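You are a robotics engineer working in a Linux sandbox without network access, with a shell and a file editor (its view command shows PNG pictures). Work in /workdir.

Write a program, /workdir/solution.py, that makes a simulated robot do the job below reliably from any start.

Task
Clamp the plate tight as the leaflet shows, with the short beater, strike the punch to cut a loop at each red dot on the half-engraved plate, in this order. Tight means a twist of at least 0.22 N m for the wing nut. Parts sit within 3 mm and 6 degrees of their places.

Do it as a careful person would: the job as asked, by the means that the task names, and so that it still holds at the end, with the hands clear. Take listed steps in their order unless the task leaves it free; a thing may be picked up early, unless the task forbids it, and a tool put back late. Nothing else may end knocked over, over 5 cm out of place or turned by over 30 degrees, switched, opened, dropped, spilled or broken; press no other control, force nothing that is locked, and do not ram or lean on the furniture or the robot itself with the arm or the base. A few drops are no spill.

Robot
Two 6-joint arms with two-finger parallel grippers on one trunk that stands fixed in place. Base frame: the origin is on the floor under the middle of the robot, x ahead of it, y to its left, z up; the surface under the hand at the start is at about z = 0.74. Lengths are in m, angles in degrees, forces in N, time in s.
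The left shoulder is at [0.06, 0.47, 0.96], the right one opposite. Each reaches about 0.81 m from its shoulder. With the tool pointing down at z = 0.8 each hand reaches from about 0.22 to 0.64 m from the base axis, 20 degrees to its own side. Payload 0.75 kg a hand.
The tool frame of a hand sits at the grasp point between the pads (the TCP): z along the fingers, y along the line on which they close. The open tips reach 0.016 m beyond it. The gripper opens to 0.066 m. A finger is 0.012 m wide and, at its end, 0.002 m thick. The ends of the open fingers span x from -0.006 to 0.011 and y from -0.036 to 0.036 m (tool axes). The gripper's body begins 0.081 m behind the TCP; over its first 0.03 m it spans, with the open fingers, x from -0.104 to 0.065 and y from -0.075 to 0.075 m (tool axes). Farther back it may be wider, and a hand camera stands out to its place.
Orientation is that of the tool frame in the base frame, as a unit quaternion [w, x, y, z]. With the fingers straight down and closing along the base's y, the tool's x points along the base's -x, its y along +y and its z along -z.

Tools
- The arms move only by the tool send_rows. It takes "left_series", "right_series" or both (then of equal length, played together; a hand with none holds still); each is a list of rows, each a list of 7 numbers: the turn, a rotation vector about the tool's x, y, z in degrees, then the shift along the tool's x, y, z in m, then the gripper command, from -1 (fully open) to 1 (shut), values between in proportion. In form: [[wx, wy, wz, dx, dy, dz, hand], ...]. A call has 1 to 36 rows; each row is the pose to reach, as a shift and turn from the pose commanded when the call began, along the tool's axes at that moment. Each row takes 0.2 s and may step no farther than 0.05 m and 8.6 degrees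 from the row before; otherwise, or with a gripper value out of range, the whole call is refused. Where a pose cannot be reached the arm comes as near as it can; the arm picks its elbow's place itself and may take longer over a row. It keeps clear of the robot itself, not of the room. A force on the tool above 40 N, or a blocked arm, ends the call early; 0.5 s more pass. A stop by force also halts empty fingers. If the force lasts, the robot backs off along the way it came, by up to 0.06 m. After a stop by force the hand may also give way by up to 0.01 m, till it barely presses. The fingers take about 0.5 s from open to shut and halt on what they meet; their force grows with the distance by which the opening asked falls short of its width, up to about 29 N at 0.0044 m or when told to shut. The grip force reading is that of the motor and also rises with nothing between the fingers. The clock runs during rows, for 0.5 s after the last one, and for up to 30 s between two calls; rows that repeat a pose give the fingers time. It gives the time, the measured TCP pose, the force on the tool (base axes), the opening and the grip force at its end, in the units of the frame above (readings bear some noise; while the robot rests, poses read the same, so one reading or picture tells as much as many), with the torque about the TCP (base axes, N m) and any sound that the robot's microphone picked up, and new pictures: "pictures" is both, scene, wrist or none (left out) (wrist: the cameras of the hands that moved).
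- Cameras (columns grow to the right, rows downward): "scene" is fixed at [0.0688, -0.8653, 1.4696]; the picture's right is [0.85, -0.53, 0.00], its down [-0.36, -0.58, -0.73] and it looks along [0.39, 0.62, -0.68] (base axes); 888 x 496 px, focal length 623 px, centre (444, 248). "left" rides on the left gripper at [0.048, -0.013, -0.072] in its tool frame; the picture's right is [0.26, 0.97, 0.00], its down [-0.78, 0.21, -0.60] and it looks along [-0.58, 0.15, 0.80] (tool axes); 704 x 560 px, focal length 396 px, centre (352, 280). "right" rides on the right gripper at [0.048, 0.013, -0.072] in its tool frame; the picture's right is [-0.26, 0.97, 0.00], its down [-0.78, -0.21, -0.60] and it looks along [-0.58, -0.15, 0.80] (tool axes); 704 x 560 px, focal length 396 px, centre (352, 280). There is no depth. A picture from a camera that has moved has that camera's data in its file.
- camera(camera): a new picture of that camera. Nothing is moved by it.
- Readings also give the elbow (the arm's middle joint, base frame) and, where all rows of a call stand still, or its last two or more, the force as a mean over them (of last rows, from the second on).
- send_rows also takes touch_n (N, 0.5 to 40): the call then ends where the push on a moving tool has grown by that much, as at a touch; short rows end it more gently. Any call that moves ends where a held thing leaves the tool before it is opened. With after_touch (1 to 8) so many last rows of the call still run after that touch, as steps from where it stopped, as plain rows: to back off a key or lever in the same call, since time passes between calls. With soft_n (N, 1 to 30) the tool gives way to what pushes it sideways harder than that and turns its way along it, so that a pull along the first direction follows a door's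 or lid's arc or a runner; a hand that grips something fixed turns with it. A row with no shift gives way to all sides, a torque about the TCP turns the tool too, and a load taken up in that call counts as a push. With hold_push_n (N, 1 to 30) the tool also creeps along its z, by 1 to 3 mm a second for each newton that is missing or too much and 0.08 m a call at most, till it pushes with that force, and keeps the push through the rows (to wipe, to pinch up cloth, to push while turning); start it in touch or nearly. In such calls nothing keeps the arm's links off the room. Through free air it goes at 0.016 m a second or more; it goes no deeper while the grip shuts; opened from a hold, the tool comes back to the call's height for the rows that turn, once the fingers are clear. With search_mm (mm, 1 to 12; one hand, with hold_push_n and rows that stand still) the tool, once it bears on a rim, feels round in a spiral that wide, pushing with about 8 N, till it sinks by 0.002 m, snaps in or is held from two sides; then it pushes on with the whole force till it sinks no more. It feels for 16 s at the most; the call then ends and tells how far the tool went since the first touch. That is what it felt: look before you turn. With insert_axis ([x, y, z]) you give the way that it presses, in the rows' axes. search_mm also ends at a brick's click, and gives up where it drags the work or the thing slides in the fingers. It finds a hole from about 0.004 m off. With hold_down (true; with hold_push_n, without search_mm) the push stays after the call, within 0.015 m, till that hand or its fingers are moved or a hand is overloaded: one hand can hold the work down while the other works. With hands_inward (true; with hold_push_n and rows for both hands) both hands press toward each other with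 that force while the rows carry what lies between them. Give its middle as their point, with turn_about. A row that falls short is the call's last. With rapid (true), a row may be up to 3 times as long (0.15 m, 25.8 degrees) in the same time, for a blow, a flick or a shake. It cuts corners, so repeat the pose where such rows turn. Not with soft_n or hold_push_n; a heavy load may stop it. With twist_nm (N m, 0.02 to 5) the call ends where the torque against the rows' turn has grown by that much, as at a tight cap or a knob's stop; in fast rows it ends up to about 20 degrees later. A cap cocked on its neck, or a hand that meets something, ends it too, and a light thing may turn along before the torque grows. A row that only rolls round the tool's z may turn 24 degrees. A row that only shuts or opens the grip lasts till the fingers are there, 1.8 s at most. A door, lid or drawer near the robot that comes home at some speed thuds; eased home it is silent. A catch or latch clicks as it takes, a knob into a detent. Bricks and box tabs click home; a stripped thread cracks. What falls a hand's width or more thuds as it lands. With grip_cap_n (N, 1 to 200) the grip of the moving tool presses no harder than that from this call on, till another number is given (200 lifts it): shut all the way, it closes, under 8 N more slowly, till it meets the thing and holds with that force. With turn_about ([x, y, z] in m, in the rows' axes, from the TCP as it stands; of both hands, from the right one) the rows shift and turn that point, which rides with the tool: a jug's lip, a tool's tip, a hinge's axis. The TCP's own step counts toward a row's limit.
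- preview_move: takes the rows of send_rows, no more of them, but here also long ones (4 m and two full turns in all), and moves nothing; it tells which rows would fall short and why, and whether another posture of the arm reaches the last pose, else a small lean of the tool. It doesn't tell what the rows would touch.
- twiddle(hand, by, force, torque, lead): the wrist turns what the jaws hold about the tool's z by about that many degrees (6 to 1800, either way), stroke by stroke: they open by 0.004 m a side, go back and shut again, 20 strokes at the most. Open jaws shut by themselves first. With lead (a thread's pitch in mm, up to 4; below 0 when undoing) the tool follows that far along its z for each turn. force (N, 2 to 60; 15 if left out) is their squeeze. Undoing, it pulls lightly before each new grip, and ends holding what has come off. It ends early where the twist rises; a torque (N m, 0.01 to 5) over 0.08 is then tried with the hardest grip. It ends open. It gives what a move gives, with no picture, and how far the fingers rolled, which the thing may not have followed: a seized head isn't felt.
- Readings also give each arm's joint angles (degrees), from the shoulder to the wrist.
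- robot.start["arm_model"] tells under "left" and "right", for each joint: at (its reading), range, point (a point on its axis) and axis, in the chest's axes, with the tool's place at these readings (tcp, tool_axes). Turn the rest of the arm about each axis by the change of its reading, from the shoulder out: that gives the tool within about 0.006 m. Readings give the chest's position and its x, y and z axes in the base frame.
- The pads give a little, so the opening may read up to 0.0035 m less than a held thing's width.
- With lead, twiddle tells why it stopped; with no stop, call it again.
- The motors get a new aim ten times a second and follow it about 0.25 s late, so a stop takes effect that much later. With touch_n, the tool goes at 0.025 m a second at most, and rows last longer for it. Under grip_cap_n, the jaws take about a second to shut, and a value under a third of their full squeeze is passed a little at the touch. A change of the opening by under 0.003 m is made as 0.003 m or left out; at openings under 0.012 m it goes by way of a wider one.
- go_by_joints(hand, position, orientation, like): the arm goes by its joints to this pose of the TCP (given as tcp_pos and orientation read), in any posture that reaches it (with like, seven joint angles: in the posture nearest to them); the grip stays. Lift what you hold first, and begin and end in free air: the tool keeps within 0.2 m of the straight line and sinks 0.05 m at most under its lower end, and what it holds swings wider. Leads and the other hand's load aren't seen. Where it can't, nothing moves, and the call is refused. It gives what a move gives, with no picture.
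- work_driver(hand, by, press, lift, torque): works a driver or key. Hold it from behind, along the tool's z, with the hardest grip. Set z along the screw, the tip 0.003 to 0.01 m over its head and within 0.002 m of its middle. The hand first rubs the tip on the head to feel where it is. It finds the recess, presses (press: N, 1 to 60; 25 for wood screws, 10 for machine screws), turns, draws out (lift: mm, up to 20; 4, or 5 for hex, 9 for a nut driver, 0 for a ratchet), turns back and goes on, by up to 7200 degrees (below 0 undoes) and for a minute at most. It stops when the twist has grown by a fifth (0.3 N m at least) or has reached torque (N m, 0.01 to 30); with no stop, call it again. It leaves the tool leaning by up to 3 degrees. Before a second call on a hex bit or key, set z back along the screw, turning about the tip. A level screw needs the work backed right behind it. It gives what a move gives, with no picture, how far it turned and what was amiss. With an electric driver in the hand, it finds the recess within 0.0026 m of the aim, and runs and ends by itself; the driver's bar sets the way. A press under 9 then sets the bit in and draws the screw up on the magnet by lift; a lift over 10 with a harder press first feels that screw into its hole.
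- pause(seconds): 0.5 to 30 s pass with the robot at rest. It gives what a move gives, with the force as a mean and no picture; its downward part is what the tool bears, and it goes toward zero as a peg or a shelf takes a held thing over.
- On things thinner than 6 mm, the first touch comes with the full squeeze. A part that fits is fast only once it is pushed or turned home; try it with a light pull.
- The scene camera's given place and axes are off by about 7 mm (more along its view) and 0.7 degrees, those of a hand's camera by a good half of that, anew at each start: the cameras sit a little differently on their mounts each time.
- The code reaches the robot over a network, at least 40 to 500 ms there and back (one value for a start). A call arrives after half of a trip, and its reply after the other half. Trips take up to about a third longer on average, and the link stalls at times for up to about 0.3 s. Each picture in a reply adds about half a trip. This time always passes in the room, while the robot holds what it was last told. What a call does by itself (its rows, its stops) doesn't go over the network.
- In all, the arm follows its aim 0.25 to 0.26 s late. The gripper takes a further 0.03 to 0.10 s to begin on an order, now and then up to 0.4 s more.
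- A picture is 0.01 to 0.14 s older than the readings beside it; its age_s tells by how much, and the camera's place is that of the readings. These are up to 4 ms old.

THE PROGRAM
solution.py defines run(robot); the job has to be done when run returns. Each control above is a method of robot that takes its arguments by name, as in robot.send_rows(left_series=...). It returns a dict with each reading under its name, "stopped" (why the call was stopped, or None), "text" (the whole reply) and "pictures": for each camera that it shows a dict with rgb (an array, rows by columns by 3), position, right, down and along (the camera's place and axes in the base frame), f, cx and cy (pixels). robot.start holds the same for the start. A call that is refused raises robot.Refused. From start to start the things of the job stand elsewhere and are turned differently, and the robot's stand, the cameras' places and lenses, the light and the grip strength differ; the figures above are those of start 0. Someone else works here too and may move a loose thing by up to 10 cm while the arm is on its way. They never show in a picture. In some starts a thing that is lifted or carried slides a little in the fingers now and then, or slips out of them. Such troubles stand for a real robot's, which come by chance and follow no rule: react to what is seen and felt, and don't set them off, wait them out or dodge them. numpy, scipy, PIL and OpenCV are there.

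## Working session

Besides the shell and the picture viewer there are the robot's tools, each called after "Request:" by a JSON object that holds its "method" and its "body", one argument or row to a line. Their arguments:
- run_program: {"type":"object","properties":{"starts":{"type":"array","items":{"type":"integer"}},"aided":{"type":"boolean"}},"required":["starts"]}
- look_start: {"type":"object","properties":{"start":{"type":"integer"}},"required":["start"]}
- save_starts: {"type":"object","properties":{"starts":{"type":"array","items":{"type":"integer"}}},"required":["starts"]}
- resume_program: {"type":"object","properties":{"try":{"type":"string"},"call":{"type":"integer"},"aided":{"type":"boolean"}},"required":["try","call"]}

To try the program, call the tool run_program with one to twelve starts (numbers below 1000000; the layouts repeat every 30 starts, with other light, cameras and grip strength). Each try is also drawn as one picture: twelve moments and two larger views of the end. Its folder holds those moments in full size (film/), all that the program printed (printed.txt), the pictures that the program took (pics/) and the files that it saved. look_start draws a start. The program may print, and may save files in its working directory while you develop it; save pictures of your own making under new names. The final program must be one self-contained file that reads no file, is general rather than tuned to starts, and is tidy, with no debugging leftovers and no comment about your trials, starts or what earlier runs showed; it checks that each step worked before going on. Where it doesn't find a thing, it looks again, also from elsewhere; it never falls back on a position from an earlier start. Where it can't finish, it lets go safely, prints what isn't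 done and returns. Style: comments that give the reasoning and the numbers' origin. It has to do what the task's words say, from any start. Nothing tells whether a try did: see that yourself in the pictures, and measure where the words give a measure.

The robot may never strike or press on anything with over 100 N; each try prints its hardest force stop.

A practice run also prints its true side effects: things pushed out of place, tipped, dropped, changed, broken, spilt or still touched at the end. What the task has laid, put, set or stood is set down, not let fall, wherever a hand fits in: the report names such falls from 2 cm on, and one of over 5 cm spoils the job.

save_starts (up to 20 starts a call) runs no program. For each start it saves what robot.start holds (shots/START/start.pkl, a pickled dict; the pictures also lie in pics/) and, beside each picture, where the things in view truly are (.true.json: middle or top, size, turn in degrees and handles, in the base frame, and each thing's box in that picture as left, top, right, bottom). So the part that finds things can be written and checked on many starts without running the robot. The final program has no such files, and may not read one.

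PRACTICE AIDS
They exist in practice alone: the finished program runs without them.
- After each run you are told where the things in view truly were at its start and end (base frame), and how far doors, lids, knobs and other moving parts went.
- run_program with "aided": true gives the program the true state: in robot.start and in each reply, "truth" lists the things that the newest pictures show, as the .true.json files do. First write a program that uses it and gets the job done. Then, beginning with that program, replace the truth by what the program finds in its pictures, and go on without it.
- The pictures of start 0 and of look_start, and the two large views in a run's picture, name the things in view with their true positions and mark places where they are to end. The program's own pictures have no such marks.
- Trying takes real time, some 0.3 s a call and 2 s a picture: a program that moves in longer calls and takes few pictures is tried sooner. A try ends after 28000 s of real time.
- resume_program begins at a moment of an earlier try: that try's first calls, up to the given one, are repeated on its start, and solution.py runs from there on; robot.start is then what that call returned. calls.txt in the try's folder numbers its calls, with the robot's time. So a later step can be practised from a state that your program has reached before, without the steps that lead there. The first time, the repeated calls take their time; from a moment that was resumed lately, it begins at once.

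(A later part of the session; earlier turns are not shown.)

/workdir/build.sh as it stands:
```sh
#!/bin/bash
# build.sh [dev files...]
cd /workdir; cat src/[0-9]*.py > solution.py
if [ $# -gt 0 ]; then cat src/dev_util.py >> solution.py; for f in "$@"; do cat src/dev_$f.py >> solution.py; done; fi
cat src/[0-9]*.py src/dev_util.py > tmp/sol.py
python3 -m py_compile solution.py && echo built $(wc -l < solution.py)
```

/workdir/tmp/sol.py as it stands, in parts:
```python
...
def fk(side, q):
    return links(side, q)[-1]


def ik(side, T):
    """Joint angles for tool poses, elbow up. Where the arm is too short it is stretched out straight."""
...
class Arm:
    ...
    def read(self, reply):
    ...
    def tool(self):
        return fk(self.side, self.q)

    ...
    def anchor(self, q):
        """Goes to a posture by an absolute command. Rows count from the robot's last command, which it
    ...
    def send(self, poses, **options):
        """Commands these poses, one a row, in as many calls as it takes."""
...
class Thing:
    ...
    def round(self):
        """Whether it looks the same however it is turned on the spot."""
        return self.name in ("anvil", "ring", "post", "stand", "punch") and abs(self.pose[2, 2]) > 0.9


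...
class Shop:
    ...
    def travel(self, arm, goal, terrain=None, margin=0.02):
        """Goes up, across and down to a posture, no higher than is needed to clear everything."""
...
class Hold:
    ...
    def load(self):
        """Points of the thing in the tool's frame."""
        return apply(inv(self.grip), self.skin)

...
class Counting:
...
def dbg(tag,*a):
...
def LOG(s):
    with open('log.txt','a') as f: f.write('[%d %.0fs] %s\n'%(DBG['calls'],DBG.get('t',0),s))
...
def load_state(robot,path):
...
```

```bash
cd /workdir && cat src/85_strike.py
```

```text
# ----------------------------------------------------------------------------------------------
# Striking the punch. One hand holds it from the side, well under its head. The other holds the
# beater at its balance and strikes with the thick end; between blows it stands aside, and its
# camera tells where the tip is and what has become of the dot.
# ----------------------------------------------------------------------------------------------

KINDS["punch"] = Kind("punch", PUNCH, 0.1, 11.6,
                      [(pinch((0, 0, z), 0, p, 6), abs(p - 74) / 15 + (z - 60) / 15)
                       for p in (68, 74, 80) for z in (60, 66, 72)], ROUND, play=((4, 0.5, 0.8), (1, 3, 1)))
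KINDS["punch"].wide = 45 * MM                   # its head and its lean in the stand must pass too
# Off the table it can be taken only with the very ends of the fingers.
FALLEN_PUNCH = Kind("punch", PUNCH, 0.1, 12, [(pinch((0, 0, 75), 0, p, d), abs(p - 70) / 15 + (d - 11) / 2)
                                              for p in (55, 62, 70, 78) for d in (11, 12.5)], ROUND)
KINDS["beater"] = Kind("beater", BEATER, 0.3, 46,
                       [(pinch((x, 0, 19), yaw, p, 4), steep(p) + abs(x - 16) / 12)
                        for p in PITCHES[:-3] for x in (10, 16, 22) for yaw in (0, 180)], np.eye(4),
                       play=((8, 2, 2), (1, 6, 1)))
KINDS["beater"].held_shape = BEATER.plain(2.5)
PUNCH_IN_GLARE = PUNCH.plain(1.2)
PUNCH_LENGTH = PUNCH.corners[:, 2].max()
FACE = turn(1, 90) @ shift(-125 * MM, 0, -21 * MM)      # the beater as it stands on its thick end
SWING = 0.16                                    # height from which it strikes


def plan_strikes(shop, punch, beater, dots, holding=None):
    """The moves that take punch and beater, unless `holding` has taken the punch already.
    Each ends at the turn in which the tool is held over the dots."""
    holder = holding.side if holding else shop.nearest_arm(punch.middle).side
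    striker = SIDES[holder == SIDES[0]]
    starts = {thing: start_station(shop, thing, shop.terrain(thing)) for thing in (punch, beater)}
    skin = np.concatenate([cover(solid, 8 * MM) for solid in BEATER.solids])

    def moves(thing, side, costs):
        """From the costs at the dots, by grip and turn: the moves, the cheapest first."""
        kind, start, k = KINDS[thing.name], starts[thing], SIDES.index(side)
        costs = costs + (start.costs[k] + kind.grip_costs)[:, None]
        for grip, spin in zip(*np.unravel_index(np.argsort(costs, None), costs.shape)):
            yield SimpleNamespace(kind=kind, side=side, grip=kind.grips[grip], cost=costs[grip, spin],
                                  start=start.poses[start.choice[k, grip]], end=ROUND[spin])

    def striking(holding, dot):
        """What each grip and turn of the beater costs with the other hand holding the punch on a dot."""
        q = ik(holder, shift(dot) @ holding.end @ holding.grip)
        terrain = Terrain(shop.standing(punch, beater) + arm_shapes(holder, q, holding.kind.width))
        kind, heads = KINDS["beater"], shift(dot + PUNCH_LENGTH * EZ) @ ROUND @ FACE
        costs = pose_costs(striker, heads @ kind.grips[:, None], terrain, (kind.width,), kind.mass, SWING)
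        # The beater itself has to pass that hand too, the more widely the better.
        for aside, cost in ((0, np.inf), (5, 1), (10, 0.4)):
            swayed = (shift(circle(aside * MM, 0, n=6))[:, None] @ heads).reshape(-1, 4, 4)
            costs += np.where(terrain.gap(terrain.wide, swayed, skin).reshape(6, -1).min(0) < 2 * MM, cost, 0)
        return costs

    kind = KINDS["punch"]
    tools = shift(dots)[:, None, None] @ ROUND @ kind.grips[:, None]
    costs = pose_costs(holder, tools, shop.terrain(punch, beater), (kind.width,), kind.mass, 0.07).max(0)
    best, best_cost = None, np.inf
    for first in [holding] if holding else itertools.islice(moves(punch, holder, costs), 12):
        if first.cost < best_cost - 0.5:
            second = next(moves(beater, striker, np.max([striking(first, dot) for dot in dots], 0)))
            if first.cost + second.cost < best_cost:
                best, best_cost = (first, second), first.cost + second.cost
    if best is None:
        raise Failed("the hands do not reach the dots with punch and beater")
    return best


def pale_lines(view, dot, others):
    """Square millimetres of thin pale lines within 16 mm of a dot. Fresh cuts are bluer than brass."""
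    chart = Chart(dot[:2] - 0.02, dot[:2] + 0.02, dot[2], MM / 3)
    F, seen = chart.lay(view)
    seen &= ~view.hidden(chart.points.reshape(-1, 3), others, 0).reshape(seen.shape)
    blue = np.where(seen, F @ np.array([1, -1 / 3, -2 / 3]), 9).astype(np.float32)
    lines = (cv2.morphologyEx(blue, cv2.MORPH_TOPHAT, disc(5)) > 0.3) & seen
    return (lines & (np.linalg.norm(chart.points - dot, axis=-1) < 16 * MM)).sum() / 9


def sight_stand(shop, arm, tool=None):
    """Sees where the punch's stand is now, from near a tool pose or else from above; gives the views."""
    stand, = shop.named("stand")
    for attempt in range(3):
        if tool is None:
            views = shop.peek(arm, stand.middle + 0.06 * EZ, 0.15, -60, 10)
        else:
            shop.travel(arm, lookout(shop, arm, stand, shift(pos(stand.pose)) @ tool, shop.terrain()))
            views = [arm.look()]
        fit = refit(shop, views, stand)
        dbg("stand", stand, *views, fit, (pos(fit.pose) - pos(stand.pose)) * 1e3)
        if fit.match > 0.45:
            stand.pose = fit.pose
            return views
        shop.find_again(stand)
    raise Failed("the punch's stand is not seen clearly")


def find_punch(shop, punch):
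    """Looks for the punch in its stand, and else wherever it may have fallen."""
    stand, = shop.named("stand")
    last, punch.pose = punch.pose, stand.pose @ shift(PUNCH_IN_STAND * EZ)
    views = sight_stand(shop, shop.nearest_arm(stand.middle))
    punch.pose = stand.pose @ shift(PUNCH_IN_STAND * EZ)
    fit = refit(shop, views, punch)
    dbg("punch in stand?", punch, *views, fit)
    if fit.match < 0.4:
        punch.pose = shift(pos(last)) @ turn(1, 90)
        shop.find_again(punch)


def return_punch(hold, pose):
    """Stands the punch in its stand, turned as in this pose."""
    shop, arm, punch = hold.shop, hold.arm, hold.thing
    shop.end_waiting()
    upright = shift(PUNCH_IN_STAND * EZ) @ turn(2, heading(pose[:3, 0]))
    sight_stand(shop, arm, upright @ hold.grip)
    seat = shift(pos(shop.named("stand")[0].pose)) @ upright
    depth = STAND.corners[:, 2].max() - PUNCH_IN_STAND
    for attempt in range(4):
        hold.carry(shift((depth + 0.015) * EZ) @ seat)
        view = arm.look()
        fit = hold.measure(view)
        dbg("punch over stand", punch, view, fit)
        arm.descend(hold.line_up(shift((depth - 8 * MM) * EZ) @ seat, 0.015, MM))
        if hold.above(seat) < depth - 4 * MM:
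            break
        arm.rise(0.015, 0.006)
        hold.settled = hold.grip
    else:
        raise Failed("the punch does not go into its stand")
    arm.follow(arm.line(arm.tool, shift(1.5 * MM * EZ) @ seat @ hold.grip, 0.005), 0.004)
    dbg("in stand", (pos(hold.pose) - pos(seat)) * 1e3, arm.force)
    hold.release(0.002)
    arm.set_grip(KINDS["punch"].wide)
    arm.follow(arm.line(arm.tool, arm.tool @ shift(0, 0, -0.035)), 0.01)
    punch.pose = seat
    view = arm.look()
    fit = refit(shop, [view], punch)
    dbg("punch back", punch, view, fit)
    if fit.match < 0.4:
        raise Moved(punch)


def pick_up_punch(shop, punch):
    """Takes the punch from where it has fallen to its stand."""
    kind, terrain = FALLEN_PUNCH, shop.terrain(punch)
    seat = shop.named("stand")[0].pose @ shift(PUNCH_IN_STAND * EZ)
    for attempt in range(3):
        move = Move(kind, *(Station(kind, T, terrain, (kind.width, kind.wide)) for T in (punch.pose, seat)))
        dbg("pick up", move.side, move.cost)
        hold = np.isfinite(move.cost) and take(shop, punch, move)
        if hold:
            return return_punch(hold, move.end)
    raise Failed("no hand can pick up the punch")


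class Chasing:
    """Both hands at work on the clamped plate."""

    def __init__(self, shop):
        self.shop = shop
        self.plate, self.stand = shop.named("plate")[0], shop.named("stand")[0]
        self.tools = shop.named("punch")[0], shop.named("beater")[0]
        self.dots = apply(self.plate.pose, DOTS)
        self.uncut = list(range(len(DOTS)))
        self.blank = np.full(len(DOTS), np.inf)  # how much pale line each dot had before the blows
        self.holding = self.striking = None     # the plans for punch and beater
        self.home = None                        # where the beater was first taken, till it is back
        self.post = None                        # the posture in which the striking arm stands aside
        self.bias = np.zeros(3)                 # where the holding arm must aim, less where the dot is

    @property
    def punch(self):
        return self.shop.hold_on(self.tools[0])

    @property
    def beater(self):
        return self.shop.hold_on(self.tools[1])

    def take_punch(self):
        shop, punch = self.shop, self.tools[0]
        for attempt in range(4):
            if self.punch:
                return
            # A second view from the side tells how far away the slim punch is.
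            views = sight_stand(shop, shop.nearest_arm(self.stand.middle))
            punch.pose = self.stand.pose @ shift(PUNCH_IN_STAND * EZ)
            self.holding = plan_strikes(shop, *self.tools, self.dots)[0]
            take(shop, punch, self.holding, 0.05, views)
        raise Failed("the punch could not be taken")

    def take_beater(self):
        shop, beater = self.shop, self.tools[1]
        for attempt in range(4):
            if self.beater:
                self.home = self.beater.origin if self.home is None else self.home
                return
            self.striking = plan_strikes(shop, *self.tools, self.dots, self.holding)[1]
            take(shop, beater, self.striking)
        raise Failed("the beater could not be taken")

    def return_beater(self):
        if self.home is not None:
            self.take_beater()
            set_down(self.beater, self.home)
            self.home = None

    def mind_punch(self, *poses):
        """Makes the holding arm an obstacle for the other, as it is and with the punch at these poses."""
        hold, arm = self.punch, self.punch.arm
        self.shop.waiting, self.shop.in_the_way = arm, []
        for q in [arm.q] + [ik(arm.side, T @ hold.grip) for T in poses]:
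            self.shop.in_the_way += arm_shapes(arm.side, q, arm.opening) + [(PUNCH, fk(arm.side, q) @ inv(hold.grip))]

    def screens(self):
        """What may hide the punch or the plate from the striking hand's camera."""
        return self.shop.solids(self.plate.middle, self.plate) + [
            (solid, T) for shape, T in self.shop.in_the_way if shape is not PUNCH for solid in shape.solids]

    def aside(self, dot):
        """A posture of the striking arm from which its camera sees the tip on a dot, past the beater."""
        shop, hold, n = self.shop, self.beater, 12000
        arm, terrain = hold.arm, shop.terrain()
        # Random turns of the hand, each with the dot at a random place in the upper part of the picture.
        yaw, lean, pitch, u, v, distance = shop.rng.uniform((-70, -35, -90, -0.75, -0.55, 0.13),
                                                            (70, 35, 90, 0.75, 0.1, 0.26), (n, 6)).T
        axes = turn(2, yaw) @ self.striking.end @ FACE @ self.striking.grip @ turn(0, lean) @ turn(1, pitch)
        sight = arm.mount @ shift(distance[:, None] * unit(np.c_[u, v, np.ones(n)]))
        tools = shift(dot - pos(axes @ sight)) @ axes
        marks = dot + np.r_[circle(20, 3, n=8), circle(7, 20, n=6), circle(7, 40, n=6), circle(7, 60, n=6)] * MM
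        view, seen = imagined(arm, np.eye(4), arm.opening), apply(inv(tools), marks).reshape(-1, 3)
        clear = view.inside(view.project(seen), 20) & ~view.hidden(seen, [(s, inv(hold.grip)) for s in BEATER.solids], 3 * MM)
        clear, eyes = clear.reshape(n, -1), pos(tools @ arm.mount)
        # Seen from straight above, the plate mirrors the ceiling lights.
        q = ik(arm.side, tools)
        far = abs(q - ik(arm.side, shift(dot + PUNCH_LENGTH * EZ) @ self.striking.end @ FACE @ hold.grip)).max(1)
        reserve = lifting_reserve(arm.side, q, arm.load)
        scores = (3 * clear.mean(1) - 5 * distance - abs(angle_between(eyes - dot, EZ) - 50) / 25 - (far / 90) ** 2
                  - (2 * np.maximum(1.2 - reserve, 0)) ** 2 - np.where((joint_room(q) < 3) | (reserve < 0.4), np.inf, 0))
        others, skin = self.screens(), hand_skin(arm, arm.opening)
        best, best_score = None, -np.inf
        for k in np.argsort(-scores):
            if scores[k] <= best_score:
                break
            if terrain.gap(terrain.wide, tools[k:k + 1], skin)[0] > 0.015:
                hidden = imagined(arm, tools[k], arm.opening).hidden(marks, others, 3 * MM)
                score = scores[k] - 3 * (hidden & clear[k]).mean() - 2 * (hidden | ~clear[k])[:8].mean()
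                if score > best_score:
                    best, best_score = q[k], score
        if best is None:
            raise Failed("there is no view of the punch's tip")
        dbg("aside", best_score, best, lifting_reserve(arm.side, best, arm.load))
        return best

    def watch(self, k):
        """A picture from aside, with the place of dot k as it shows there and what may hide things."""
        hold = self.beater
        if abs(hold.arm.q - self.post).max() > 3:
            self.shop.travel(hold.arm, self.post)
        view = hold.arm.look()
        held = hold.measure(view)
        others = self.screens() + [(solid, hold.pose) for solid in BEATER.solids]
        fit = fit_shape([view], PLATE, self.plate.pose, freedom([2, 2, 1], [0.4] * 3), (10, 7, 5, 3, 3), others)
        dbg("watch", view, (BEATER, held), (PLATE, fit), (pos(fit.pose) - pos(self.plate.pose)) * 1e3,
            untwist(self.striking.grip @ inv(hold.grip)) * ([1e3] * 3 + [57.3] * 3))
        return view, apply(fit.pose, DOTS)[k] if fit.match > 0.4 else self.dots[k], others

    def stand_punch(self, k):
        """Stands the punch on dot k."""
        hold, arm = self.punch, self.punch.arm
        view = arm.look()
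        fit = hold.measure(view, ())
        dbg("punch", view, (PUNCH, fit), untwist(self.holding.grip @ inv(hold.grip)) * ([1e3] * 3 + [57.3] * 3))
        for attempt in range(10):
            goal = shift(self.dots[k] + self.bias) @ self.holding.end
            arm.descend(hold.line_up(goal, 10 * MM), 3 * MM)
            # The tip is on the plate when the hand no longer follows the shoulder's command.
            for _ in range(4):
                before = hold.above(goal)
                arm.ease([arm.dipped(arm.aim, 3 * MM)], 0.003)
                dbg("lower", before * 1e3, hold.above(goal) * 1e3)
                if before - hold.above(goal) < 1.3 * MM:
                    break
            self.mind_punch()
            view, dot, others = self.watch(k)
            for pivot in (0, 6, -6, 12, -12, 18, -18):
                grip = hold.grip @ turn(1, pivot)
                guess = shift(dot - self.dots[k] - self.bias) @ arm.tool @ inv(grip)
                guess[2, 3] = dot[2]
                fit = fit_shape([view], PUNCH_IN_GLARE, guess, freedom([4, 4, 0.2], [1, 1, 0.01]), (14, 9, 6, 4, 3, 3), others)
                if fit.match > (0.55 if pivot else 0.45):
                    hold.grip = hold.settled = grip
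                    break
            miss = (pos(fit.pose) - dot) * [1, 1, 0]
            dbg("tip", view, (PUNCH, fit), pivot, miss * 1e3, angle_between(fit.pose[:3, 2], EZ), (pos(hold.pose) - pos(goal)) * 1e3, arm.force, self.bias * 1e3, tru(self.shop, self.beater.arm, 'punch'))
            if fit.match > 0.45 and not pivot:
                self.bias = pos(hold.pose) - self.dots[k] - miss
                if np.linalg.norm(miss) < (1.3 + 0.15 * attempt) * MM:
                    self.blank[k] = min(self.blank[k], pale_lines(view, dot, others))
                    return
            arm.rise(10 * MM, 0.006)
        raise Failed("the punch does not come to stand on its dot")

    def blow(self, beyond):
        """One blow, by the shoulder alone. The arm trails its command by a quarter of a second, so the
        command goes some way beyond the punch's head for the beater to be at speed when it gets there."""
        hold, arm = self.beater, self.beater.arm
        head = shift(pos(self.punch.pose @ shift(PUNCH_LENGTH * EZ)) - self.bias) @ self.striking.end @ FACE
        touch = posture(arm.side, head @ hold.grip, arm.q)
        top = arm.dipped(touch, -SWING)
        self.shop.travel(arm, top)
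        depths = [beyond - 0.138, beyond, beyond, beyond - 0.07, -0.06]     # 0.138 is nearly a rapid row's limit
        try:
            arm.drive(top, [arm.dipped(touch, depth) for depth in depths], 0.15, rapid=True)
        except Stopped as trouble:              # the blow has landed all the same
            dbg("STOP", trouble)
            arm.follow([top], 0.03)

    def cut(self, k):
        """Strikes, harder each time, till a loop shows round dot k."""
        goal = shift(self.dots[k] + self.bias) @ self.holding.end
        self.mind_punch(goal, shift(0.02 * EZ) @ goal)
        self.post = self.aside(self.dots[k])
        self.shop.travel(self.beater.arm, self.post)
        for beyond in (0.058, 0.068, 0.078, 0.078):
            self.stand_punch(k)
            self.blow(beyond)
            lines = pale_lines(*self.watch(k))
            dbg("blow", k, beyond, self.blank[k], lines, tru(self.shop, self.beater.arm, 'punch'), tru(self.shop, self.beater.arm, 'plate'))
            # A loop covers 85 to 130 square millimetres, the edge of the one next to it under 20.
            if lines - self.blank[k] > 35:
                self.uncut.remove(k)
            self.punch.arm.rise(0.015, 0.006)
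            self.mind_punch()
            if k not in self.uncut:
                return
        raise Failed("the blows cut no loop")

    def work(self):
        """Goes on from wherever the work stands."""
        shop, (punch, beater) = self.shop, self.tools
        if not (self.punch or shop.in_stand(punch)):
            self.return_beater()
            pick_up_punch(shop, punch)
        if self.uncut:
            self.take_punch()
            self.punch.carry(shift(self.dots[self.uncut[0]] + 0.03 * EZ) @ self.holding.end)
            self.mind_punch()
            self.take_beater()
            while self.uncut:
                self.cut(self.uncut[0])
        self.return_beater()
        if self.punch:
            return_punch(self.punch, self.punch.origin)

    def finish(self):
        shop, missing = self.shop, []
        for attempt in range(10):
            try:
                shop.end_waiting()
                while missing:
                    (find_punch if missing[0].name == "punch" else Shop.find_again)(shop, missing[0])
                    missing.pop(0)
                return self.work()
            except (Lost, Stopped) as trouble:
                missing += get_clear(shop, trouble)
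        raise Failed("punch and beater keep slipping or catching")
```

```bash
cd /workdir && cat src/dev_p.py; ls runs/064_start101 | head; head -5 runs/064_start101/calls.txt | cut -c1-300; cut -c1-200 runs/064_start101/log.txt | tail -60; python3 - <<'E'
import pickle
for s in (0,1,11):
    d=pickle.load(open(f'shots/{s}/start.pkl','rb'))
    print([ (j['range']) for j in (d['arm_model']['right']['joints'] if 'joints' in d['arm_model']['right'] else [])], list(d['arm_model']['right'].keys()))
E
```

```text
import traceback
def run(robot):
    try:
        robot=Counting(robot); shop=load_state(robot,'/workdir/runs/058_start101/state_cal.pkl')
        for a in shop.arms.values(): a.read(robot.start)
        arm=shop.arms['right']
        shop.travel(arm,np.array([26,55,30,39,67,-70.]))
        def show(tag):
            tau=np.degrees(jacobian('right',arm.motors)).T@np.r_[arm.force,arm.reply['right_ft_torque']]
            dbg(tag,'cmd',ik('right',arm.command).round(1)[1:3],'motors',arm.motors.round(1)[1:3],'F',arm.force,'tau',tau[1:3],'g %.1f'%gravity_torque('right',arm.q,0)[1])
        for q3,q4,q6 in ((26,40.7,-70),(22,40.7,-70),(26,0,0),(32,40.7,-70)):
            arm.anchor(np.array([26,57,q3,q4,67,q6])); show('start')
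            for q2 in (58,60,61.5,63,64,65,66,67,68):
                T=fk('right',np.array([26,q2,q3,q4,63.4,q6]))
                try:
                    arm.send([T]*2); show('rows')
                    if q2>=64: arm.read(robot.pause(seconds=1.5)); show('   later')
                except Stopped as e: dbg('STOP',e); break
            try: arm.anchor(np.array([26,60,q3,q4,67,q6]))
            except Stopped as e: dbg('STOP',e)
    except Exception: LOG(traceback.format_exc()); raise
calls.txt
film
film.png
log.txt
pics
printed.txt
solution.py
1 2.3 s go_by_joints
2 3.6 s go_by_joints
3 7.7 s send_rows
4 8.5 s send_rows
5 11.6 s send_rows
[54 136s] start cmd [54.9 25.9] motors [55.5 26.9] F [-14.5  -6.4  -2.7] tau [1.05 2.2 ] g 10.2
[55 137s] rows cmd [58. 26.] motors [58.9 25.9] F [-14.1  -5.6  -1.4] tau [0.78 1.95] g 10.3
[56 138s] rows cmd [60. 26.] motors [61.1 25.6] F [-13.7  -5.8  -1.1] tau [1.01 2.06] g 10.4
[57 139s] rows cmd [61.5 26. ] motors [62.7 25. ] F [3.7 1.9 2.7] tau [-1.86 -1.42] g 10.4
[58 140s] rows cmd [63. 26.] motors [63.6 26. ] F [-13.   -5.8   0.3] tau [0.46 1.69] g 10.5
[59 141s] rows cmd [64. 26.] motors [64.  26.3] F [-7.  -3.5  2.6] tau [-1.37  0.01] g 10.5
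[60 143s]    later cmd [64. 26.] motors [64.  26.3] F [-6.8 -3.1  2.1] tau [-1.03  0.18] g 10.5
[61 144s] rows cmd [65. 26.] motors [64.1 26.2] F [-4.5 -1.8  5.2] tau [-3.13 -1.22] g 10.5
[62 146s]    later cmd [65. 26.] motors [64.1 26.3] F [-6.5 -3.6  5. ] tau [-2.79 -0.74] g 10.5
[63 147s] rows cmd [66. 26.] motors [63.7 25.8] F [-24.7 -11.5   6.3] tau [-2.78  1.25] g 10.5
[64 149s]    later cmd [66. 26.] motors [63.7 25.8] F [-24.3 -12.3   6. ] tau [-2.62  1.32] g 10.5
[65 150s] rows cmd [67. 26.] motors [64.1 26.2] F [-19.4  -9.6   6.7] tau [-3.16  0.5 ] g 10.5
[66 152s]    later cmd [67. 26.] motors [64.1 26.3] F [-21.2 -10.4   6.6] tau [-2.98  0.81] g 10.5
[67 153s] rows cmd [68. 26.] motors [64.5 27. ] F [-16.6  -8.3   8.7] tau [-4.46 -0.48] g 10.5
[68 155s]    later cmd [68. 26.] motors [64.5 27.1] F [-18.1  -8.    8.1] tau [-3.98 -0.09] g 10.5
[70 157s] start cmd [54.9 21.9] motors [58.7 22.1] F [ 6.1  2.8 -2.1] tau [1.82 0.51] g 10.3
[71 158s] rows cmd [58. 22.] motors [58.9 22.1] F [-12.6  -5.8  -1.5] tau [0.5  1.51] g 10.3
[72 159s] rows cmd [60. 22.] motors [61.2 21.1] F [-1.3 -0.4  1.9] tau [-1.17 -0.49] g 10.4
[73 160s] rows cmd [61.5 22. ] motors [62.  22.2] F [2.8 1.3 1.8] tau [-1.4  -1.15] g 10.4
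[74 161s] rows cmd [63. 22.] motors [62.2 22.3] F [-2.9 -2.5  4.6] tau [-2.98 -1.31] g 10.4
[75 162s] rows cmd [64. 22.] motors [61.6 21.1] F [-17.3  -7.8   6. ] tau [-4.09 -0.63] g 10.4
[76 164s]    later cmd [64. 22.] motors [61.7 21.6] F [-12.5  -6.6   6.7] tau [-4.47 -1.24] g 10.4
[77 165s] TEXT stops so far: 1, the hardest at 40 N
[77 165s] TEXT stopped in row 2 (right hand): the force on the tool passed its limit at 40 N (the readings are from after the stop); the commanded pose is now the measured one
[77 165s] STOP stopped in row 2 (right hand): the force on the tool passed its limit at 40 N (the readings are from after the stop); the commanded pose is now the measured one
[79 168s] start cmd [54.9 25.9] motors [58.3 25.3] F [16.8  8.5  0.9] tau [-0.95 -2.71] g 10.3
[80 168s] rows cmd [58. 26.] motors [59.1 27.7] F [11.2  4.6  1. ] tau [-1.22 -2.17] g 10.3
[81 170s] rows cmd [60. 26.] motors [60.9 26.1] F [-14.9  -6.7  -1.4] tau [1.87 3.  ] g 10.4
[82 170s] rows cmd [61.5 26. ] motors [62.  26.3] F [-1.6 -0.9  1.2] tau [-0.63 -0.11] g 10.4
[83 171s] rows cmd [63. 26.] motors [62.9 27.4] F [-3.7 -2.   1.4] tau [-0.51  0.26] g 10.4
[84 172s] rows cmd [64. 26.] motors [64.3 26.7] F [2.9 0.7 2.3] tau [-1.7  -1.24] g 10.5
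[85 174s]    later cmd [64. 26.] motors [64.3 26.8] F [2.5 0.7 3.6] tau [-2.55 -1.68] g 10.5
[86 175s] rows cmd [65. 26.] motors [64.3 26.8] F [-2.2 -0.6  3.9] tau [-2.24 -0.91] g 10.5
[87 178s]    later cmd [65. 26.] motors [64.3 26.9] F [-3.2 -2.   3.8] tau [-2.   -0.59] g 10.5
[88 178s] rows cmd [66. 26.] motors [64.1 26.2] F [-10.8  -5.5   5.7] tau [-2.48  0.15] g 10.5
[89 181s]    later cmd [66. 26.] motors [64.1 26.3] F [-12.   -6.8   6.7] tau [-2.92  0.13] g 10.5
[90 182s] rows cmd [67. 26.] motors [64.1 26.9] F [-26.3 -13.8   4.6] tau [-0.04  3.63] g 10.5
[91 184s]    later cmd [67. 26.] motors [64.  26.6] F [-32.8 -15.4   5.2] tau [0.09 4.46] g 10.5
[92 185s] STOP stopped in row 2 (right hand): the force on the tool passed its limit at 40 N (the readings are from after the stop); the commanded pose is now the measured one
[94 187s] start cmd [54.9 31.9] motors [58.3 31.4] F [14.8  7.4 -0.2] tau [-0.16 -1.99] g 10.3
[95 188s] rows cmd [58. 32.] motors [59.3 31.9] F [7.  3.  0.8] tau [-0.69 -1.24] g 10.3
[96 189s] rows cmd [60. 32.] motors [60.5 32.6] F [-8.1 -3.2  0.9] tau [-0.15  0.95] g 10.3
[97 190s] rows cmd [61.5 32. ] motors [61.7 32.8] F [2.7 1.3 2.4] tau [-1.69 -1.26] g 10.3
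[98 191s] rows cmd [63. 32.] motors [63.5 32.9] F [-13.7  -6.6   1. ] tau [0.7  2.22] g 10.4
[99 192s] rows cmd [64. 32.] motors [64.9 32. ] F [-16.2  -7.7   1.3] tau [0.91 2.61] g 10.4
[100 194s]    later cmd [64. 32.] motors [65.  31.9] F [-12.9  -5.9   1.2] tau [0.62 2.02] g 10.4
[101 195s] rows cmd [65. 32.] motors [65.8 32.2] F [-14.2  -7.6   0.7] tau [1.34 2.66] g 10.4
[102 197s]    later cmd [65. 32.] motors [65.8 32. ] F [-13.2  -6.1   1.8] tau [0.43 1.96] g 10.4
[103 198s] rows cmd [66. 32.] motors [66.1 32.4] F [-0.4 -1.4  3.1] tau [-1.88 -0.89] g 10.4
[104 200s]    later cmd [66. 32.] motors [66.1 32.5] F [-1.6 -1.1  3.3] tau [-1.92 -0.81] g 10.4
[105 201s] rows cmd [67. 32.] motors [65.8 31.6] F [-24.  -11.2   5.7] tau [-0.75  2.76] g 10.4
[106 203s]    later cmd [67. 32.] motors [65.8 31.5] F [-22.9 -11.4   5.8] tau [-0.96  2.53] g 10.4
[107 204s] rows cmd [68. 32.] motors [65.9 31.5] F [-18.4  -7.7   8.1] tau [-2.98  0.79] g 10.4
[108 206s]    later cmd [68. 32.] motors [65.9 31.5] F [-18.5  -9.5   8.2] tau [-2.93  0.93] g 10.4
[] ['at', 'range', 'point', 'axis', 'slides', 'tcp', 'tool_axes']
[] ['at', 'range', 'point', 'axis', 'slides', 'tcp', 'tool_axes']
[] ['at', 'range', 'point', 'axis', 'slides', 'tcp', 'tool_axes']
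```

```bash
cd /workdir && cat > src/dev_p.py <<'E'
import traceback,os
def run(robot):
    try:
        robot=Counting(robot); shop=load_state(robot,'/workdir/runs/058_start116/state_cal.pkl')
        for a in shop.arms.values(): a.read(robot.start)
        dbg('range',robot.start.get('arm_model',{}).get('right',{}).get('range'))
        for side,q1 in (('right',0),('left',0),('right',26)):
            arm=shop.arms[side]
            shop.travel(arm,np.array([q1,50,35,0,50,0.]))
            def show(tag):
                dbg(tag,side,q1,'cmd',ik(side,arm.command).round(1)[1:3],'motors',arm.motors.round(1)[1:3],'F',arm.force,'z %.3f'%arm.tool[2,3])
            for q3 in (22,26,32,38):
                try:
                    arm.anchor(np.array([q1,57,q3,0,40,0])); show('start')
                    for q2 in (60,62,64,66,68,69):
                        T=fk(side,np.array([q1,q2,q3,0,40,0]))
                        arm.send([T]*3); show('rows')
                except Stopped as e: dbg('STOP',e)
            arm.anchor(np.array([q1,50,35,0,50,0.]))
    except Exception: LOG(traceback.format_exc()); raise
E
./build.sh p
```

```text
built 2881
```

Request:
{"method": "resume_program", "body": {
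  "try": "runs/058_start116",
  "call": 48
}}

```text
start 116: the program ran to its end; ended at 161 s after 33 calls; force stops 0; side effects: none; picture: runs/065_start116/film.png
truly, at the start (base frame, m): round anvil middle [0.421, 0.453, 0.749], turned 86.0 degrees; leather ring middle [0.606, 0.258, 0.749], turned -86.0 degrees; half-engraved plate middle [0.401, 0.26, 0.754], turned 11.0 degrees; heel post middle [0.419, -0.131, 0.76], turned 154.0 degrees; clamp strap middle [0.498, -0.184, 0.746], turned -134.0 degrees; heel post middle [0.651, -0.228, 0.76], turned 49.0 degrees; clamp strap middle [0.508, -0.342, 0.746], turned 137.0 degrees; heel post middle [0.644, -0.084, 0.76], turned -64.0 degrees; clamp strap middle [0.68, -0.286, 0.746], turned -172.0 degrees; wing nut middle [0.365, -0.139, 0.747], turned 74.0 degrees; wing nut middle [0.755, -0.261, 0.747], turned 65.0 degrees; wing nut middle [0.32, -0.03, 0.747], turned -70.0 degrees; short beater middle [0.563, -0.441, 0.762], turned 12.0 degrees
truly, at the end (base frame, m): round anvil middle [0.421, 0.453, 0.749], turned 86.0 degrees; leather ring middle [0.606, 0.258, 0.749], turned -86.0 degrees; half-engraved plate middle [0.401, 0.26, 0.754], turned 11.0 degrees; heel post middle [0.419, -0.131, 0.76], turned 154.0 degrees; clamp strap middle [0.498, -0.184, 0.746], turned -134.0 degrees; heel post middle [0.651, -0.228, 0.76], turned 49.0 degrees; clamp strap middle [0.508, -0.342, 0.746], turned 137.0 degrees; heel post middle [0.644, -0.084, 0.76], turned -64.0 degrees; clamp strap middle [0.68, -0.286, 0.746], turned -172.0 degrees; wing nut middle [0.365, -0.139, 0.747], turned 74.0 degrees; wing nut middle [0.755, -0.261, 0.747], turned 65.0 degrees; wing nut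 middle [0.32, -0.03, 0.747], turned -70.0 degrees; short beater middle [0.563, -0.441, 0.762], turned 12.0 degrees; leaflet middle [0.83, 0.009, 0.873], turned -80.0 degrees; teal punch middle [0.687, 0.408, 0.806], turned -125.0 degrees
```

```bash
cd /workdir && cut -c1-150 runs/065_start116/log.txt
```

```text
[48 112s] range [[-175.0, 175.0], [-104.0, 70.0], [0.0, 0.0], [2.0, 178.0], [-175.0, 175.0], [-105.0, 126.0], [-175.0, 175.0]]
[51 122s] start right 0 cmd [55.3 22. ] motors [56.4 21.8] F [-12.4  -1.3  -1.3] z 1.045
[52 122s] STOP row 1 steps farther than a row can; nothing moved
[53 123s] start right 0 cmd [55.3 26. ] motors [56.8 25.5] F [9.  0.3 1.9] z 1.012
[54 123s] STOP row 1 steps farther than a row can; nothing moved
[55 125s] start right 0 cmd [55.3 32. ] motors [57.1 32.3] F [14.4 -1.4  1.2] z 0.954
[56 125s] STOP row 1 steps farther than a row can; nothing moved
[57 126s] start right 0 cmd [55.3 38. ] motors [57.2 37.6] F [12.4  0.3  0.3] z 0.909
[58 126s] STOP row 1 steps farther than a row can; nothing moved
[62 138s] start left 0 cmd [55.2 21.8] motors [55.3 23.2] F [-14.9   0.4  -2.3] z 1.046
[63 138s] STOP row 1 steps farther than a row can; nothing moved
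[64 140s] start left 0 cmd [55.1 25.8] motors [55.8 25.7] F [-9.4 -0.7 -1.5] z 1.019
[65 140s] STOP row 1 steps farther than a row can; nothing moved
[66 141s] start left 0 cmd [55.2 31.8] motors [55.6 31.8] F [ 2.5 -0.8  2.9] z 0.974
[67 141s] STOP row 1 steps farther than a row can; nothing moved
[68 143s] start left 0 cmd [55.2 37.8] motors [55.5 38.2] F [1.9 0.6 2.4] z 0.924
[69 143s] STOP row 1 steps farther than a row can; nothing moved
[73 155s] start right 26 cmd [55.3 22. ] motors [55.9 22.7] F [-12.9  -7.1  -2.2] z 1.044
[74 155s] STOP row 1 steps farther than a row can; nothing moved
[75 156s] start right 26 cmd [55.3 26. ] motors [56.7 25.5] F [7.8 3.6 2.8] z 1.011
[76 156s] STOP row 1 steps farther than a row can; nothing moved
[77 158s] start right 26 cmd [55.3 32. ] motors [56.8 31.8] F [9.  4.3 2.3] z 0.961
[78 158s] STOP row 1 steps farther than a row can; nothing moved
[79 159s] start right 26 cmd [55.3 38. ] motors [56.8 37.7] F [8.8 3.7 0.9] z 0.914
[80 159s] STOP row 1 steps farther than a row can; nothing moved
```

```bash
cd /workdir && python3 - <<'E'
s=open('src/dev_p.py').read()
s=s.replace("for q2 in (60,62,64,66,68,69)","for q2 in (57.5,60,62,64,66,68,69)").replace("np.array([q1,57,q3,0,40,0])","np.array([q1,57,q3,0,66-q3,0])").replace("np.array([q1,q2,q3,0,40,0])","np.array([q1,q2,q3,0,66-q3,0])").replace("(('right',0),('left',0),('right',26))","(('right',0),('left',0),('right',15))")
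open('src/dev_p.py','w').write(s)
E
./build.sh p
```

```text
built 2881
```

Request:
{"method": "resume_program", "body": {
  "try": "runs/058_start116",
  "call": 48
}}

```text
start 116: the program crashed; ended at 157 s after 28 calls; force stops 2, the hardest at 40 N; side effects: none; picture: runs/066_start116/film.png
truly, at the start (base frame, m): round anvil middle [0.421, 0.453, 0.749], turned 86.0 degrees; leather ring middle [0.606, 0.258, 0.749], turned -86.0 degrees; half-engraved plate middle [0.401, 0.26, 0.754], turned 11.0 degrees; heel post middle [0.419, -0.131, 0.76], turned 154.0 degrees; clamp strap middle [0.498, -0.184, 0.746], turned -134.0 degrees; heel post middle [0.651, -0.228, 0.76], turned 49.0 degrees; clamp strap middle [0.508, -0.342, 0.746], turned 137.0 degrees; heel post middle [0.644, -0.084, 0.76], turned -64.0 degrees; clamp strap middle [0.68, -0.286, 0.746], turned -172.0 degrees; wing nut middle [0.365, -0.139, 0.747], turned 74.0 degrees; wing nut middle [0.755, -0.261, 0.747], turned 65.0 degrees; wing nut middle [0.32, -0.03, 0.747], turned -70.0 degrees; short beater middle [0.563, -0.441, 0.762], turned 12.0 degrees
truly, at the end (base frame, m): round anvil middle [0.421, 0.453, 0.749], turned 86.0 degrees; leather ring middle [0.606, 0.258, 0.749], turned -86.0 degrees; half-engraved plate middle [0.401, 0.26, 0.754], turned 11.0 degrees; heel post middle [0.419, -0.131, 0.76], turned 154.0 degrees; clamp strap middle [0.498, -0.184, 0.746], turned -134.0 degrees; heel post middle [0.651, -0.228, 0.76], turned 49.0 degrees; heel post middle [0.644, -0.084, 0.76], turned -64.0 degrees; clamp strap middle [0.68, -0.286, 0.746], turned -172.0 degrees; wing nut middle [0.365, -0.139, 0.747], turned 74.0 degrees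; wing nut middle [0.755, -0.261, 0.747], turned 65.0 degrees; wing nut middle [0.32, -0.03, 0.747], turned -70.0 degrees; short beater middle [0.563, -0.441, 0.762], turned 12.0 degrees; teal punch middle [0.687, 0.408, 0.806], turned -125.0 degrees
Traceback (most recent call last):
  File "solution.py", line 2880, in run
    arm.anchor(np.array([q1,50,35,0,50,0.]))
    ~~~~~~~~~~^^^^^^^^^^^^^^^^^^^^^^^^^^^^^^
  File "solution.py", line 710, in anchor
    self.call(self.robot.go_by_joints, hand=self.side, position=pos(T).tolist(), orientation=[w, x, y, z], like=like)
    ~~~~~~~~~^^^^^^^^^^^^^^^^^^^^^^^^^^^^^^^^^^^^^^^^^^^^^^^^^^^^^^^^^^^^^^^^^^^^^^^^^^^^^^^^^^^^^^^^^^^^^^^^^^^^^^^^
  File "solution.py", line 697, in call
    raise (Lost if "left the tool" in self.reply["stopped"] else Stopped)(self.reply["stopped"])
<run_path>.Stopped: stopped (right hand): the force on the tool passed its limit at 40 N (the readings are from after the stop); the commanded pose is now the measured one
```

```bash
cd /workdir && cut -c1-150 runs/066_start116/log.txt | grep -v "cmd \[5[57]"
```

```text
[48 112s] range [[-175.0, 175.0], [-104.0, 70.0], [0.0, 0.0], [2.0, 178.0], [-175.0, 175.0], [-105.0, 126.0], [-175.0, 175.0]]
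[53 124s] rows right 0 cmd [60. 22.] motors [61.1 20.9] F [ 0.1 -0.4  2.1] z 0.975
[54 126s] rows right 0 cmd [62. 22.] motors [63.  21.8] F [-16.3   0.3  -1.5] z 0.945
[55 127s] rows right 0 cmd [64. 22.] motors [64.1 23.4] F [-11.5   0.9   0.7] z 0.921
[56 128s] rows right 0 cmd [66. 22.] motors [66.2 23.2] F [ 5.8 -0.2  2. ] z 0.894
[57 130s] rows right 0 cmd [68. 22.] motors [68.4 23. ] F [-17.3  -0.2   1.1] z 0.866
[58 131s] rows right 0 cmd [69. 22.] motors [68.6 24.5] F [ 6.7 -0.1  2.5] z 0.854
[59 133s] TEXT stops so far: 1, the hardest at 40 N
[59 133s] TEXT stopped (right hand): the force on the tool passed its limit at 40 N (the readings are from after the stop); the commanded pose is now 
[59 133s] STOP stopped (right hand): the force on the tool passed its limit at 40 N (the readings are from after the stop); the commanded pose is now 
[62 137s] rows right 0 cmd [60. 32.] motors [60.5 32.4] F [-4.1 -0.1  2.2] z 0.922
[63 138s] rows right 0 cmd [62. 32.] motors [62.7 32.7] F [ 0.1 -0.8  2.1] z 0.891
[64 140s] rows right 0 cmd [64. 32.] motors [64.6 32.4] F [-3.   0.3  2.3] z 0.868
[65 141s] rows right 0 cmd [66. 32.] motors [66.5 32.4] F [-7.   0.1  1. ] z 0.843
[66 142s] rows right 0 cmd [68. 32.] motors [68.  33.6] F [ 6.8 -0.3  1.6] z 0.817
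[67 144s] rows right 0 cmd [69. 32.] motors [69.3 33.2] F [-11.3  -0.5   3.4] z 0.801
[70 148s] rows right 0 cmd [60. 38.] motors [60.7 38.2] F [-6.3  1.4  2.1] z 0.888
[71 149s] rows right 0 cmd [62. 38.] motors [63.1 38.2] F [-17.7  -0.2   1.5] z 0.858
[72 151s] rows right 0 cmd [64. 38.] motors [64.7 38.1] F [-12.1  -1.    2.3] z 0.837
[73 152s] rows right 0 cmd [66. 38.] motors [66.5 38.4] F [-0.8  0.9  2. ] z 0.813
[74 154s] rows right 0 cmd [68. 38.] motors [68.2 38.5] F [2.4 0.4 2.3] z 0.791
[75 155s] rows right 0 cmd [69. 38.] motors [69.3 39. ] F [-12.6   0.4   2.8] z 0.773
[76 156s] Traceback (most recent call last):
  File "solution.py", line 2880, in run
    arm.anchor(np.array([q1,50,35,0,50,0.]))
    ~~~~~~~~~~^^^^^^^^^^^^^^^^^^^^^^^^^^^^^^
  File "solution.py", line 710, in anchor
    self.call(self.robot.go_by_joints, hand=self.side, position=pos(T).tolist(), orientation=[w, x, y, z], like=like)
    ~~~~~~~~~^^^^^^^^^^^^^^^^^^^^^^^^^^^^^^^^^^^^^^^^^^^^^^^^^^^^^^^^^^^^^^^^^^^^^^^^^^^^^^^^^^^^^^^^^^^^^^^^^^^^^^^^
  File "solution.py", line 697, in call
    raise (Lost if "left the tool" in self.reply["stopped"] else Stopped)(self.reply["stopped"])
<run_path>.Stopped: stopped (right hand): the force on the tool passed its limit at 40 N (the readings are from after the stop); the commanded pose is
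```

```bash
cd /workdir && ls runs | tail -12; cut -c1-170 runs/062_start101/log.txt | head -40; echo; cut -c1-170 runs/063_start101/log.txt | head -50; ls runs/064_start101/film
```

```text
058_start93
058_start95
058_start96
058_start99
059_start116
060_start93
061_start93
062_start101
063_start101
064_start101
065_start116
066_start116
[52 130s] offsets [-0.07  0.36 -0.17 -1.72  3.59 -0.25]
[55 138s] at 26 60 26 [ 26.   60.3  26.   38.8  67.2 -69.7] [-14.4  -6.5  -1.5] [616.65 -69.48 937.41] [0.3201, -0.343, 1.059] [ 0.59 -0.21  1.08]
[56 139s] at 26 62 26 [ 26.1  62.1  25.8  39.   66.8 -70. ] [-14.4  -6.6  -1.1] [617.15 -68.68 918.73] [0.3231, -0.3412, 1.049] [ 0.59 -0.21  1.06]
[57 141s] at 26 64 26 [ 25.9  63.9  26.9  39.1  67.1 -70.6] [-15.5  -7.2   0.5] [612.97 -71.88 890.48] [0.3248, -0.341, 1.0409] [ 0.6  -0.21  1.03]
[58 142s] ADRIFT right 0.01 [-0.   -1.86  0.2  -0.26 -0.23 -0.12] [ 26.  64.  26.  39.  67. -70.]
[58 142s] at 26 66 26 [ 26.   64.1  26.2  38.7  66.8 -70.1] [-24.  -11.9   2.9] [615.36 -71.21 891.62] [0.3249, -0.3398, 1.039] [ 0.6  -0.21  1.04]
[59 0s] TEXT taken
[60 143s] anchor [-0.01  0.24 -0.24 -0.17  0.04 -0.03]
[62 146s] at 26 60 34 [ 26.   60.1  33.7  39.   67.  -69.8] [-10.1  -4.6   0.5] [600.32 -77.41 890.81] [0.3199, -0.343, 1.0599] [ 0.59 -0.21  1.04]
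[63 148s] at 26 62 34 [ 26.   61.7  34.6  39.1  66.8 -70.1] [2.7 0.7 3.4] [596.19 -79.28 866.24] [0.322, -0.3419, 1.0521] [ 0.59 -0.21  1.02]
[64 149s] at 26 64 34 [ 26.   63.9  34.2  38.9  66.9 -70.1] [0.3 0.5 2.8] [593.48 -80.91 843.49] [0.3251, -0.34, 1.04] [ 0.59 -0.21  1.  ]
[65 151s] at 26 66 34 [ 26.   66.1  34.1  39.3  66.9 -70.3] [-12.2  -5.6   1.5] [589.25 -82.16 820.46] [0.3279, -0.3388, 1.0289] [ 0.59 -0.21  0.97]
[66 152s] ADRIFT right 0.01 [ 0.   -1.29 -0.56 -0.12  0.21 -0.08] [ 26.  67.  33.  39.  67. -70.]
[66 152s] at 26 68 34 [ 26.   66.7  33.4  38.9  67.2 -70.1] [-12.7  -5.8   6.3] [589.24 -82.96 816.1 ] [0.3279, -0.339, 1.0249] [ 0.59 -0.21  0.97]
[68 153s] anchor [-0.02 -0.12  0.19  0.12  0.02 -0.17]
[69 156s] ADRIFT right 0.02 [-0.09 -0.77 -1.97 -0.41  0.59  0.88] [ 10.  54.  24.  39.  68. -69.]
[70 157s] anchor [-0.03  0.4  -0.91 -0.18  0.41  0.26]
[71 160s] at 10 60 26 [ 10.   60.1  26.6  39.   66.6 -70. ] [-7.8 -2.1  0.7] [ 706.29 -238.36  937.42] [0.345, -0.419, 1.0601] [ 0.64 -0.37  1.08]
[72 161s] at 10 62 26 [  9.9  61.8  26.7  39.2  66.6 -70.5] [-15.9  -2.3  -0.7] [ 705.6  -239.35  917.74] [0.347, -0.4189, 1.051] [ 0.64 -0.37  1.06]
[73 162s] at 10 64 26 [ 10.1  63.5  25.7  38.6  67.5 -69.7] [-16.5  -2.7   1.9] [ 702.86 -238.43  901.3 ] [0.35, -0.418, 1.042] [ 0.65 -0.37  1.04]
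[74 164s] at 10 66 26 [ 10.   64.7  28.2  39.2  65.9 -70.7] [-21.1  -3.3   2.7] [ 700.55 -239.38  873.89] [0.352, -0.418, 1.0361] [ 0.65 -0.37  1.02]
[75 165s] TEXT stops so far: 1, the hardest at 40 N
[75 165s] TEXT stopped in row 4 (right hand): the force on the tool passed its limit at 40 N (the readings are from after the stop); the commanded pose is now the measure
[75 165s] STOP stopped in row 4 (right hand): the force on the tool passed its limit at 40 N (the readings are from after the stop); the commanded pose is now the measure

[52 130s] {'left': {'at': [64.85, 42.39, 0.0, 38.11, 0.08, 100.45, 64.68], 'range': [[-175.0, 175.0], [-104.0, 70.0], [0.0, 0.0], [2.0, 178.0], [-175.0, 175.0], [-105.0, 
[54 136s] start cmd [ 26.1  55.9  25.9  40.9  63.2 -69.8] motors [ 26.1  56.5  26.8  40.8  63.3 -70. ] [-14.4  -6.4  -2.5] [ 0.1  -0.11 -0.04]
[55 0s] TEXT every row is in reach
[55 0s] preview 62 26: every row is in reach
[56 0s] STOP row 1 steps farther than a row can; nothing moved
[57 137s] anchor cmd [ 26.1  65.3  25.9  40.9  63.2 -69.8] motors [ 26.1  63.8  26.3  40.6  63.3 -70. ] [-19.6  -8.2   4.4] [-0.03 -0.06 -0.03]
[58 138s] start cmd [ 26.1  55.9  29.9  40.9  63.2 -69.8] motors [ 26.1  58.9  29.   40.4  63.6 -69.5] [15.2  7.8  1. ] [-0.08  0.02  0.05]
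[59 0s] TEXT every row is in reach
[59 0s] preview 62 30: every row is in reach
[60 0s] STOP row 1 steps farther than a row can; nothing moved
[61 139s] anchor cmd [ 26.1  65.3  29.9  40.9  63.3 -69.8] motors [ 26.1  65.5  29.9  40.9  63.5 -70.1] [ 1.3 -0.4  7.3] [-0.07  0.13  0.2 ]
[62 140s] start cmd [ 26.1  55.9  21.9  40.9  63.2 -69.8] motors [ 26.   58.9  21.3  40.5  63.5 -69.3] [-1.9 -0.9 -2.9] [ 0.02 -0.08 -0.06]
[63 0s] TEXT every row is in reach
[63 0s] preview 62 22: every row is in reach
[64 0s] STOP row 1 steps farther than a row can; nothing moved
[65 141s] anchor cmd [ 26.1  65.3  21.9  40.9  63.2 -69.8] motors [ 26.   62.7  22.7  40.7  63.1 -70. ] [-11.6  -6.    6.4] [-0.09  0.09  0.07]
00_130s.png
01_137s.png
02_146s.png
03_146s.png
04_155s.png
05_164s.png
06_172s.png
07_182s.png
08_192s.png
09_192s.png
10_203s.png
11_207s.png
```

View /workdir/runs/064_start101/film.png

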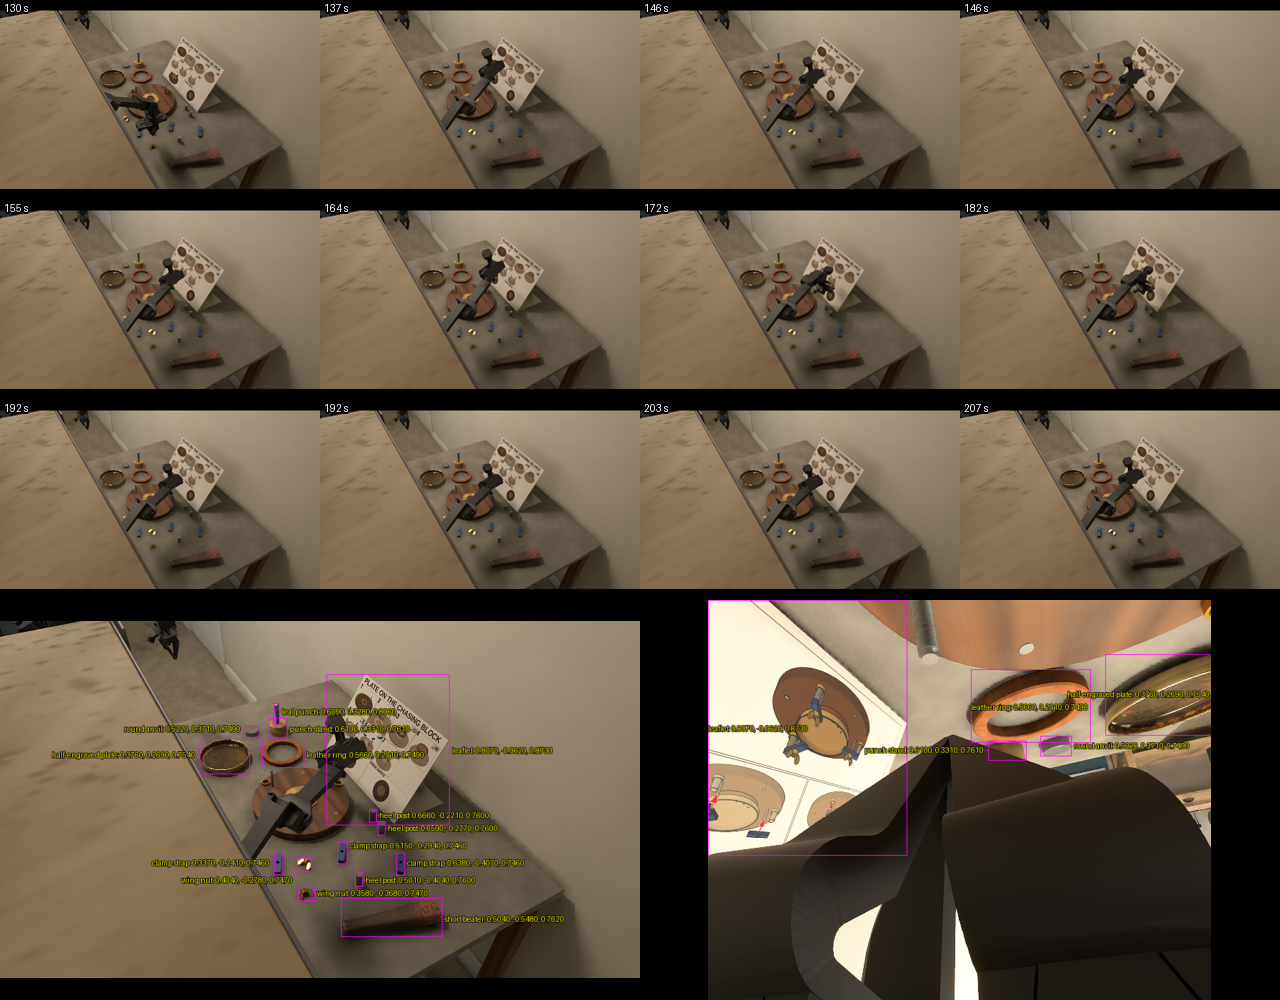

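```bash
cd /workdir && python3 - <<'E'
import cv2,numpy as np,glob
ims=[]
for s in (90,91,93,95,96,99,101,102,103,105,116,117):
    f=sorted(glob.glob(f'runs/058_start{s}/film/*.png'))[0]
    im=cv2.resize(cv2.imread(f),(444,248)); cv2.putText(im,str(s),(5,20),0,.7,(0,255,255),2); ims.append(im)
cv2.imwrite('tmp/a.png',np.vstack([np.hstack(ims[k:k+3]) for k in range(0,12,3)]))
E
```

```text
(no output)
```

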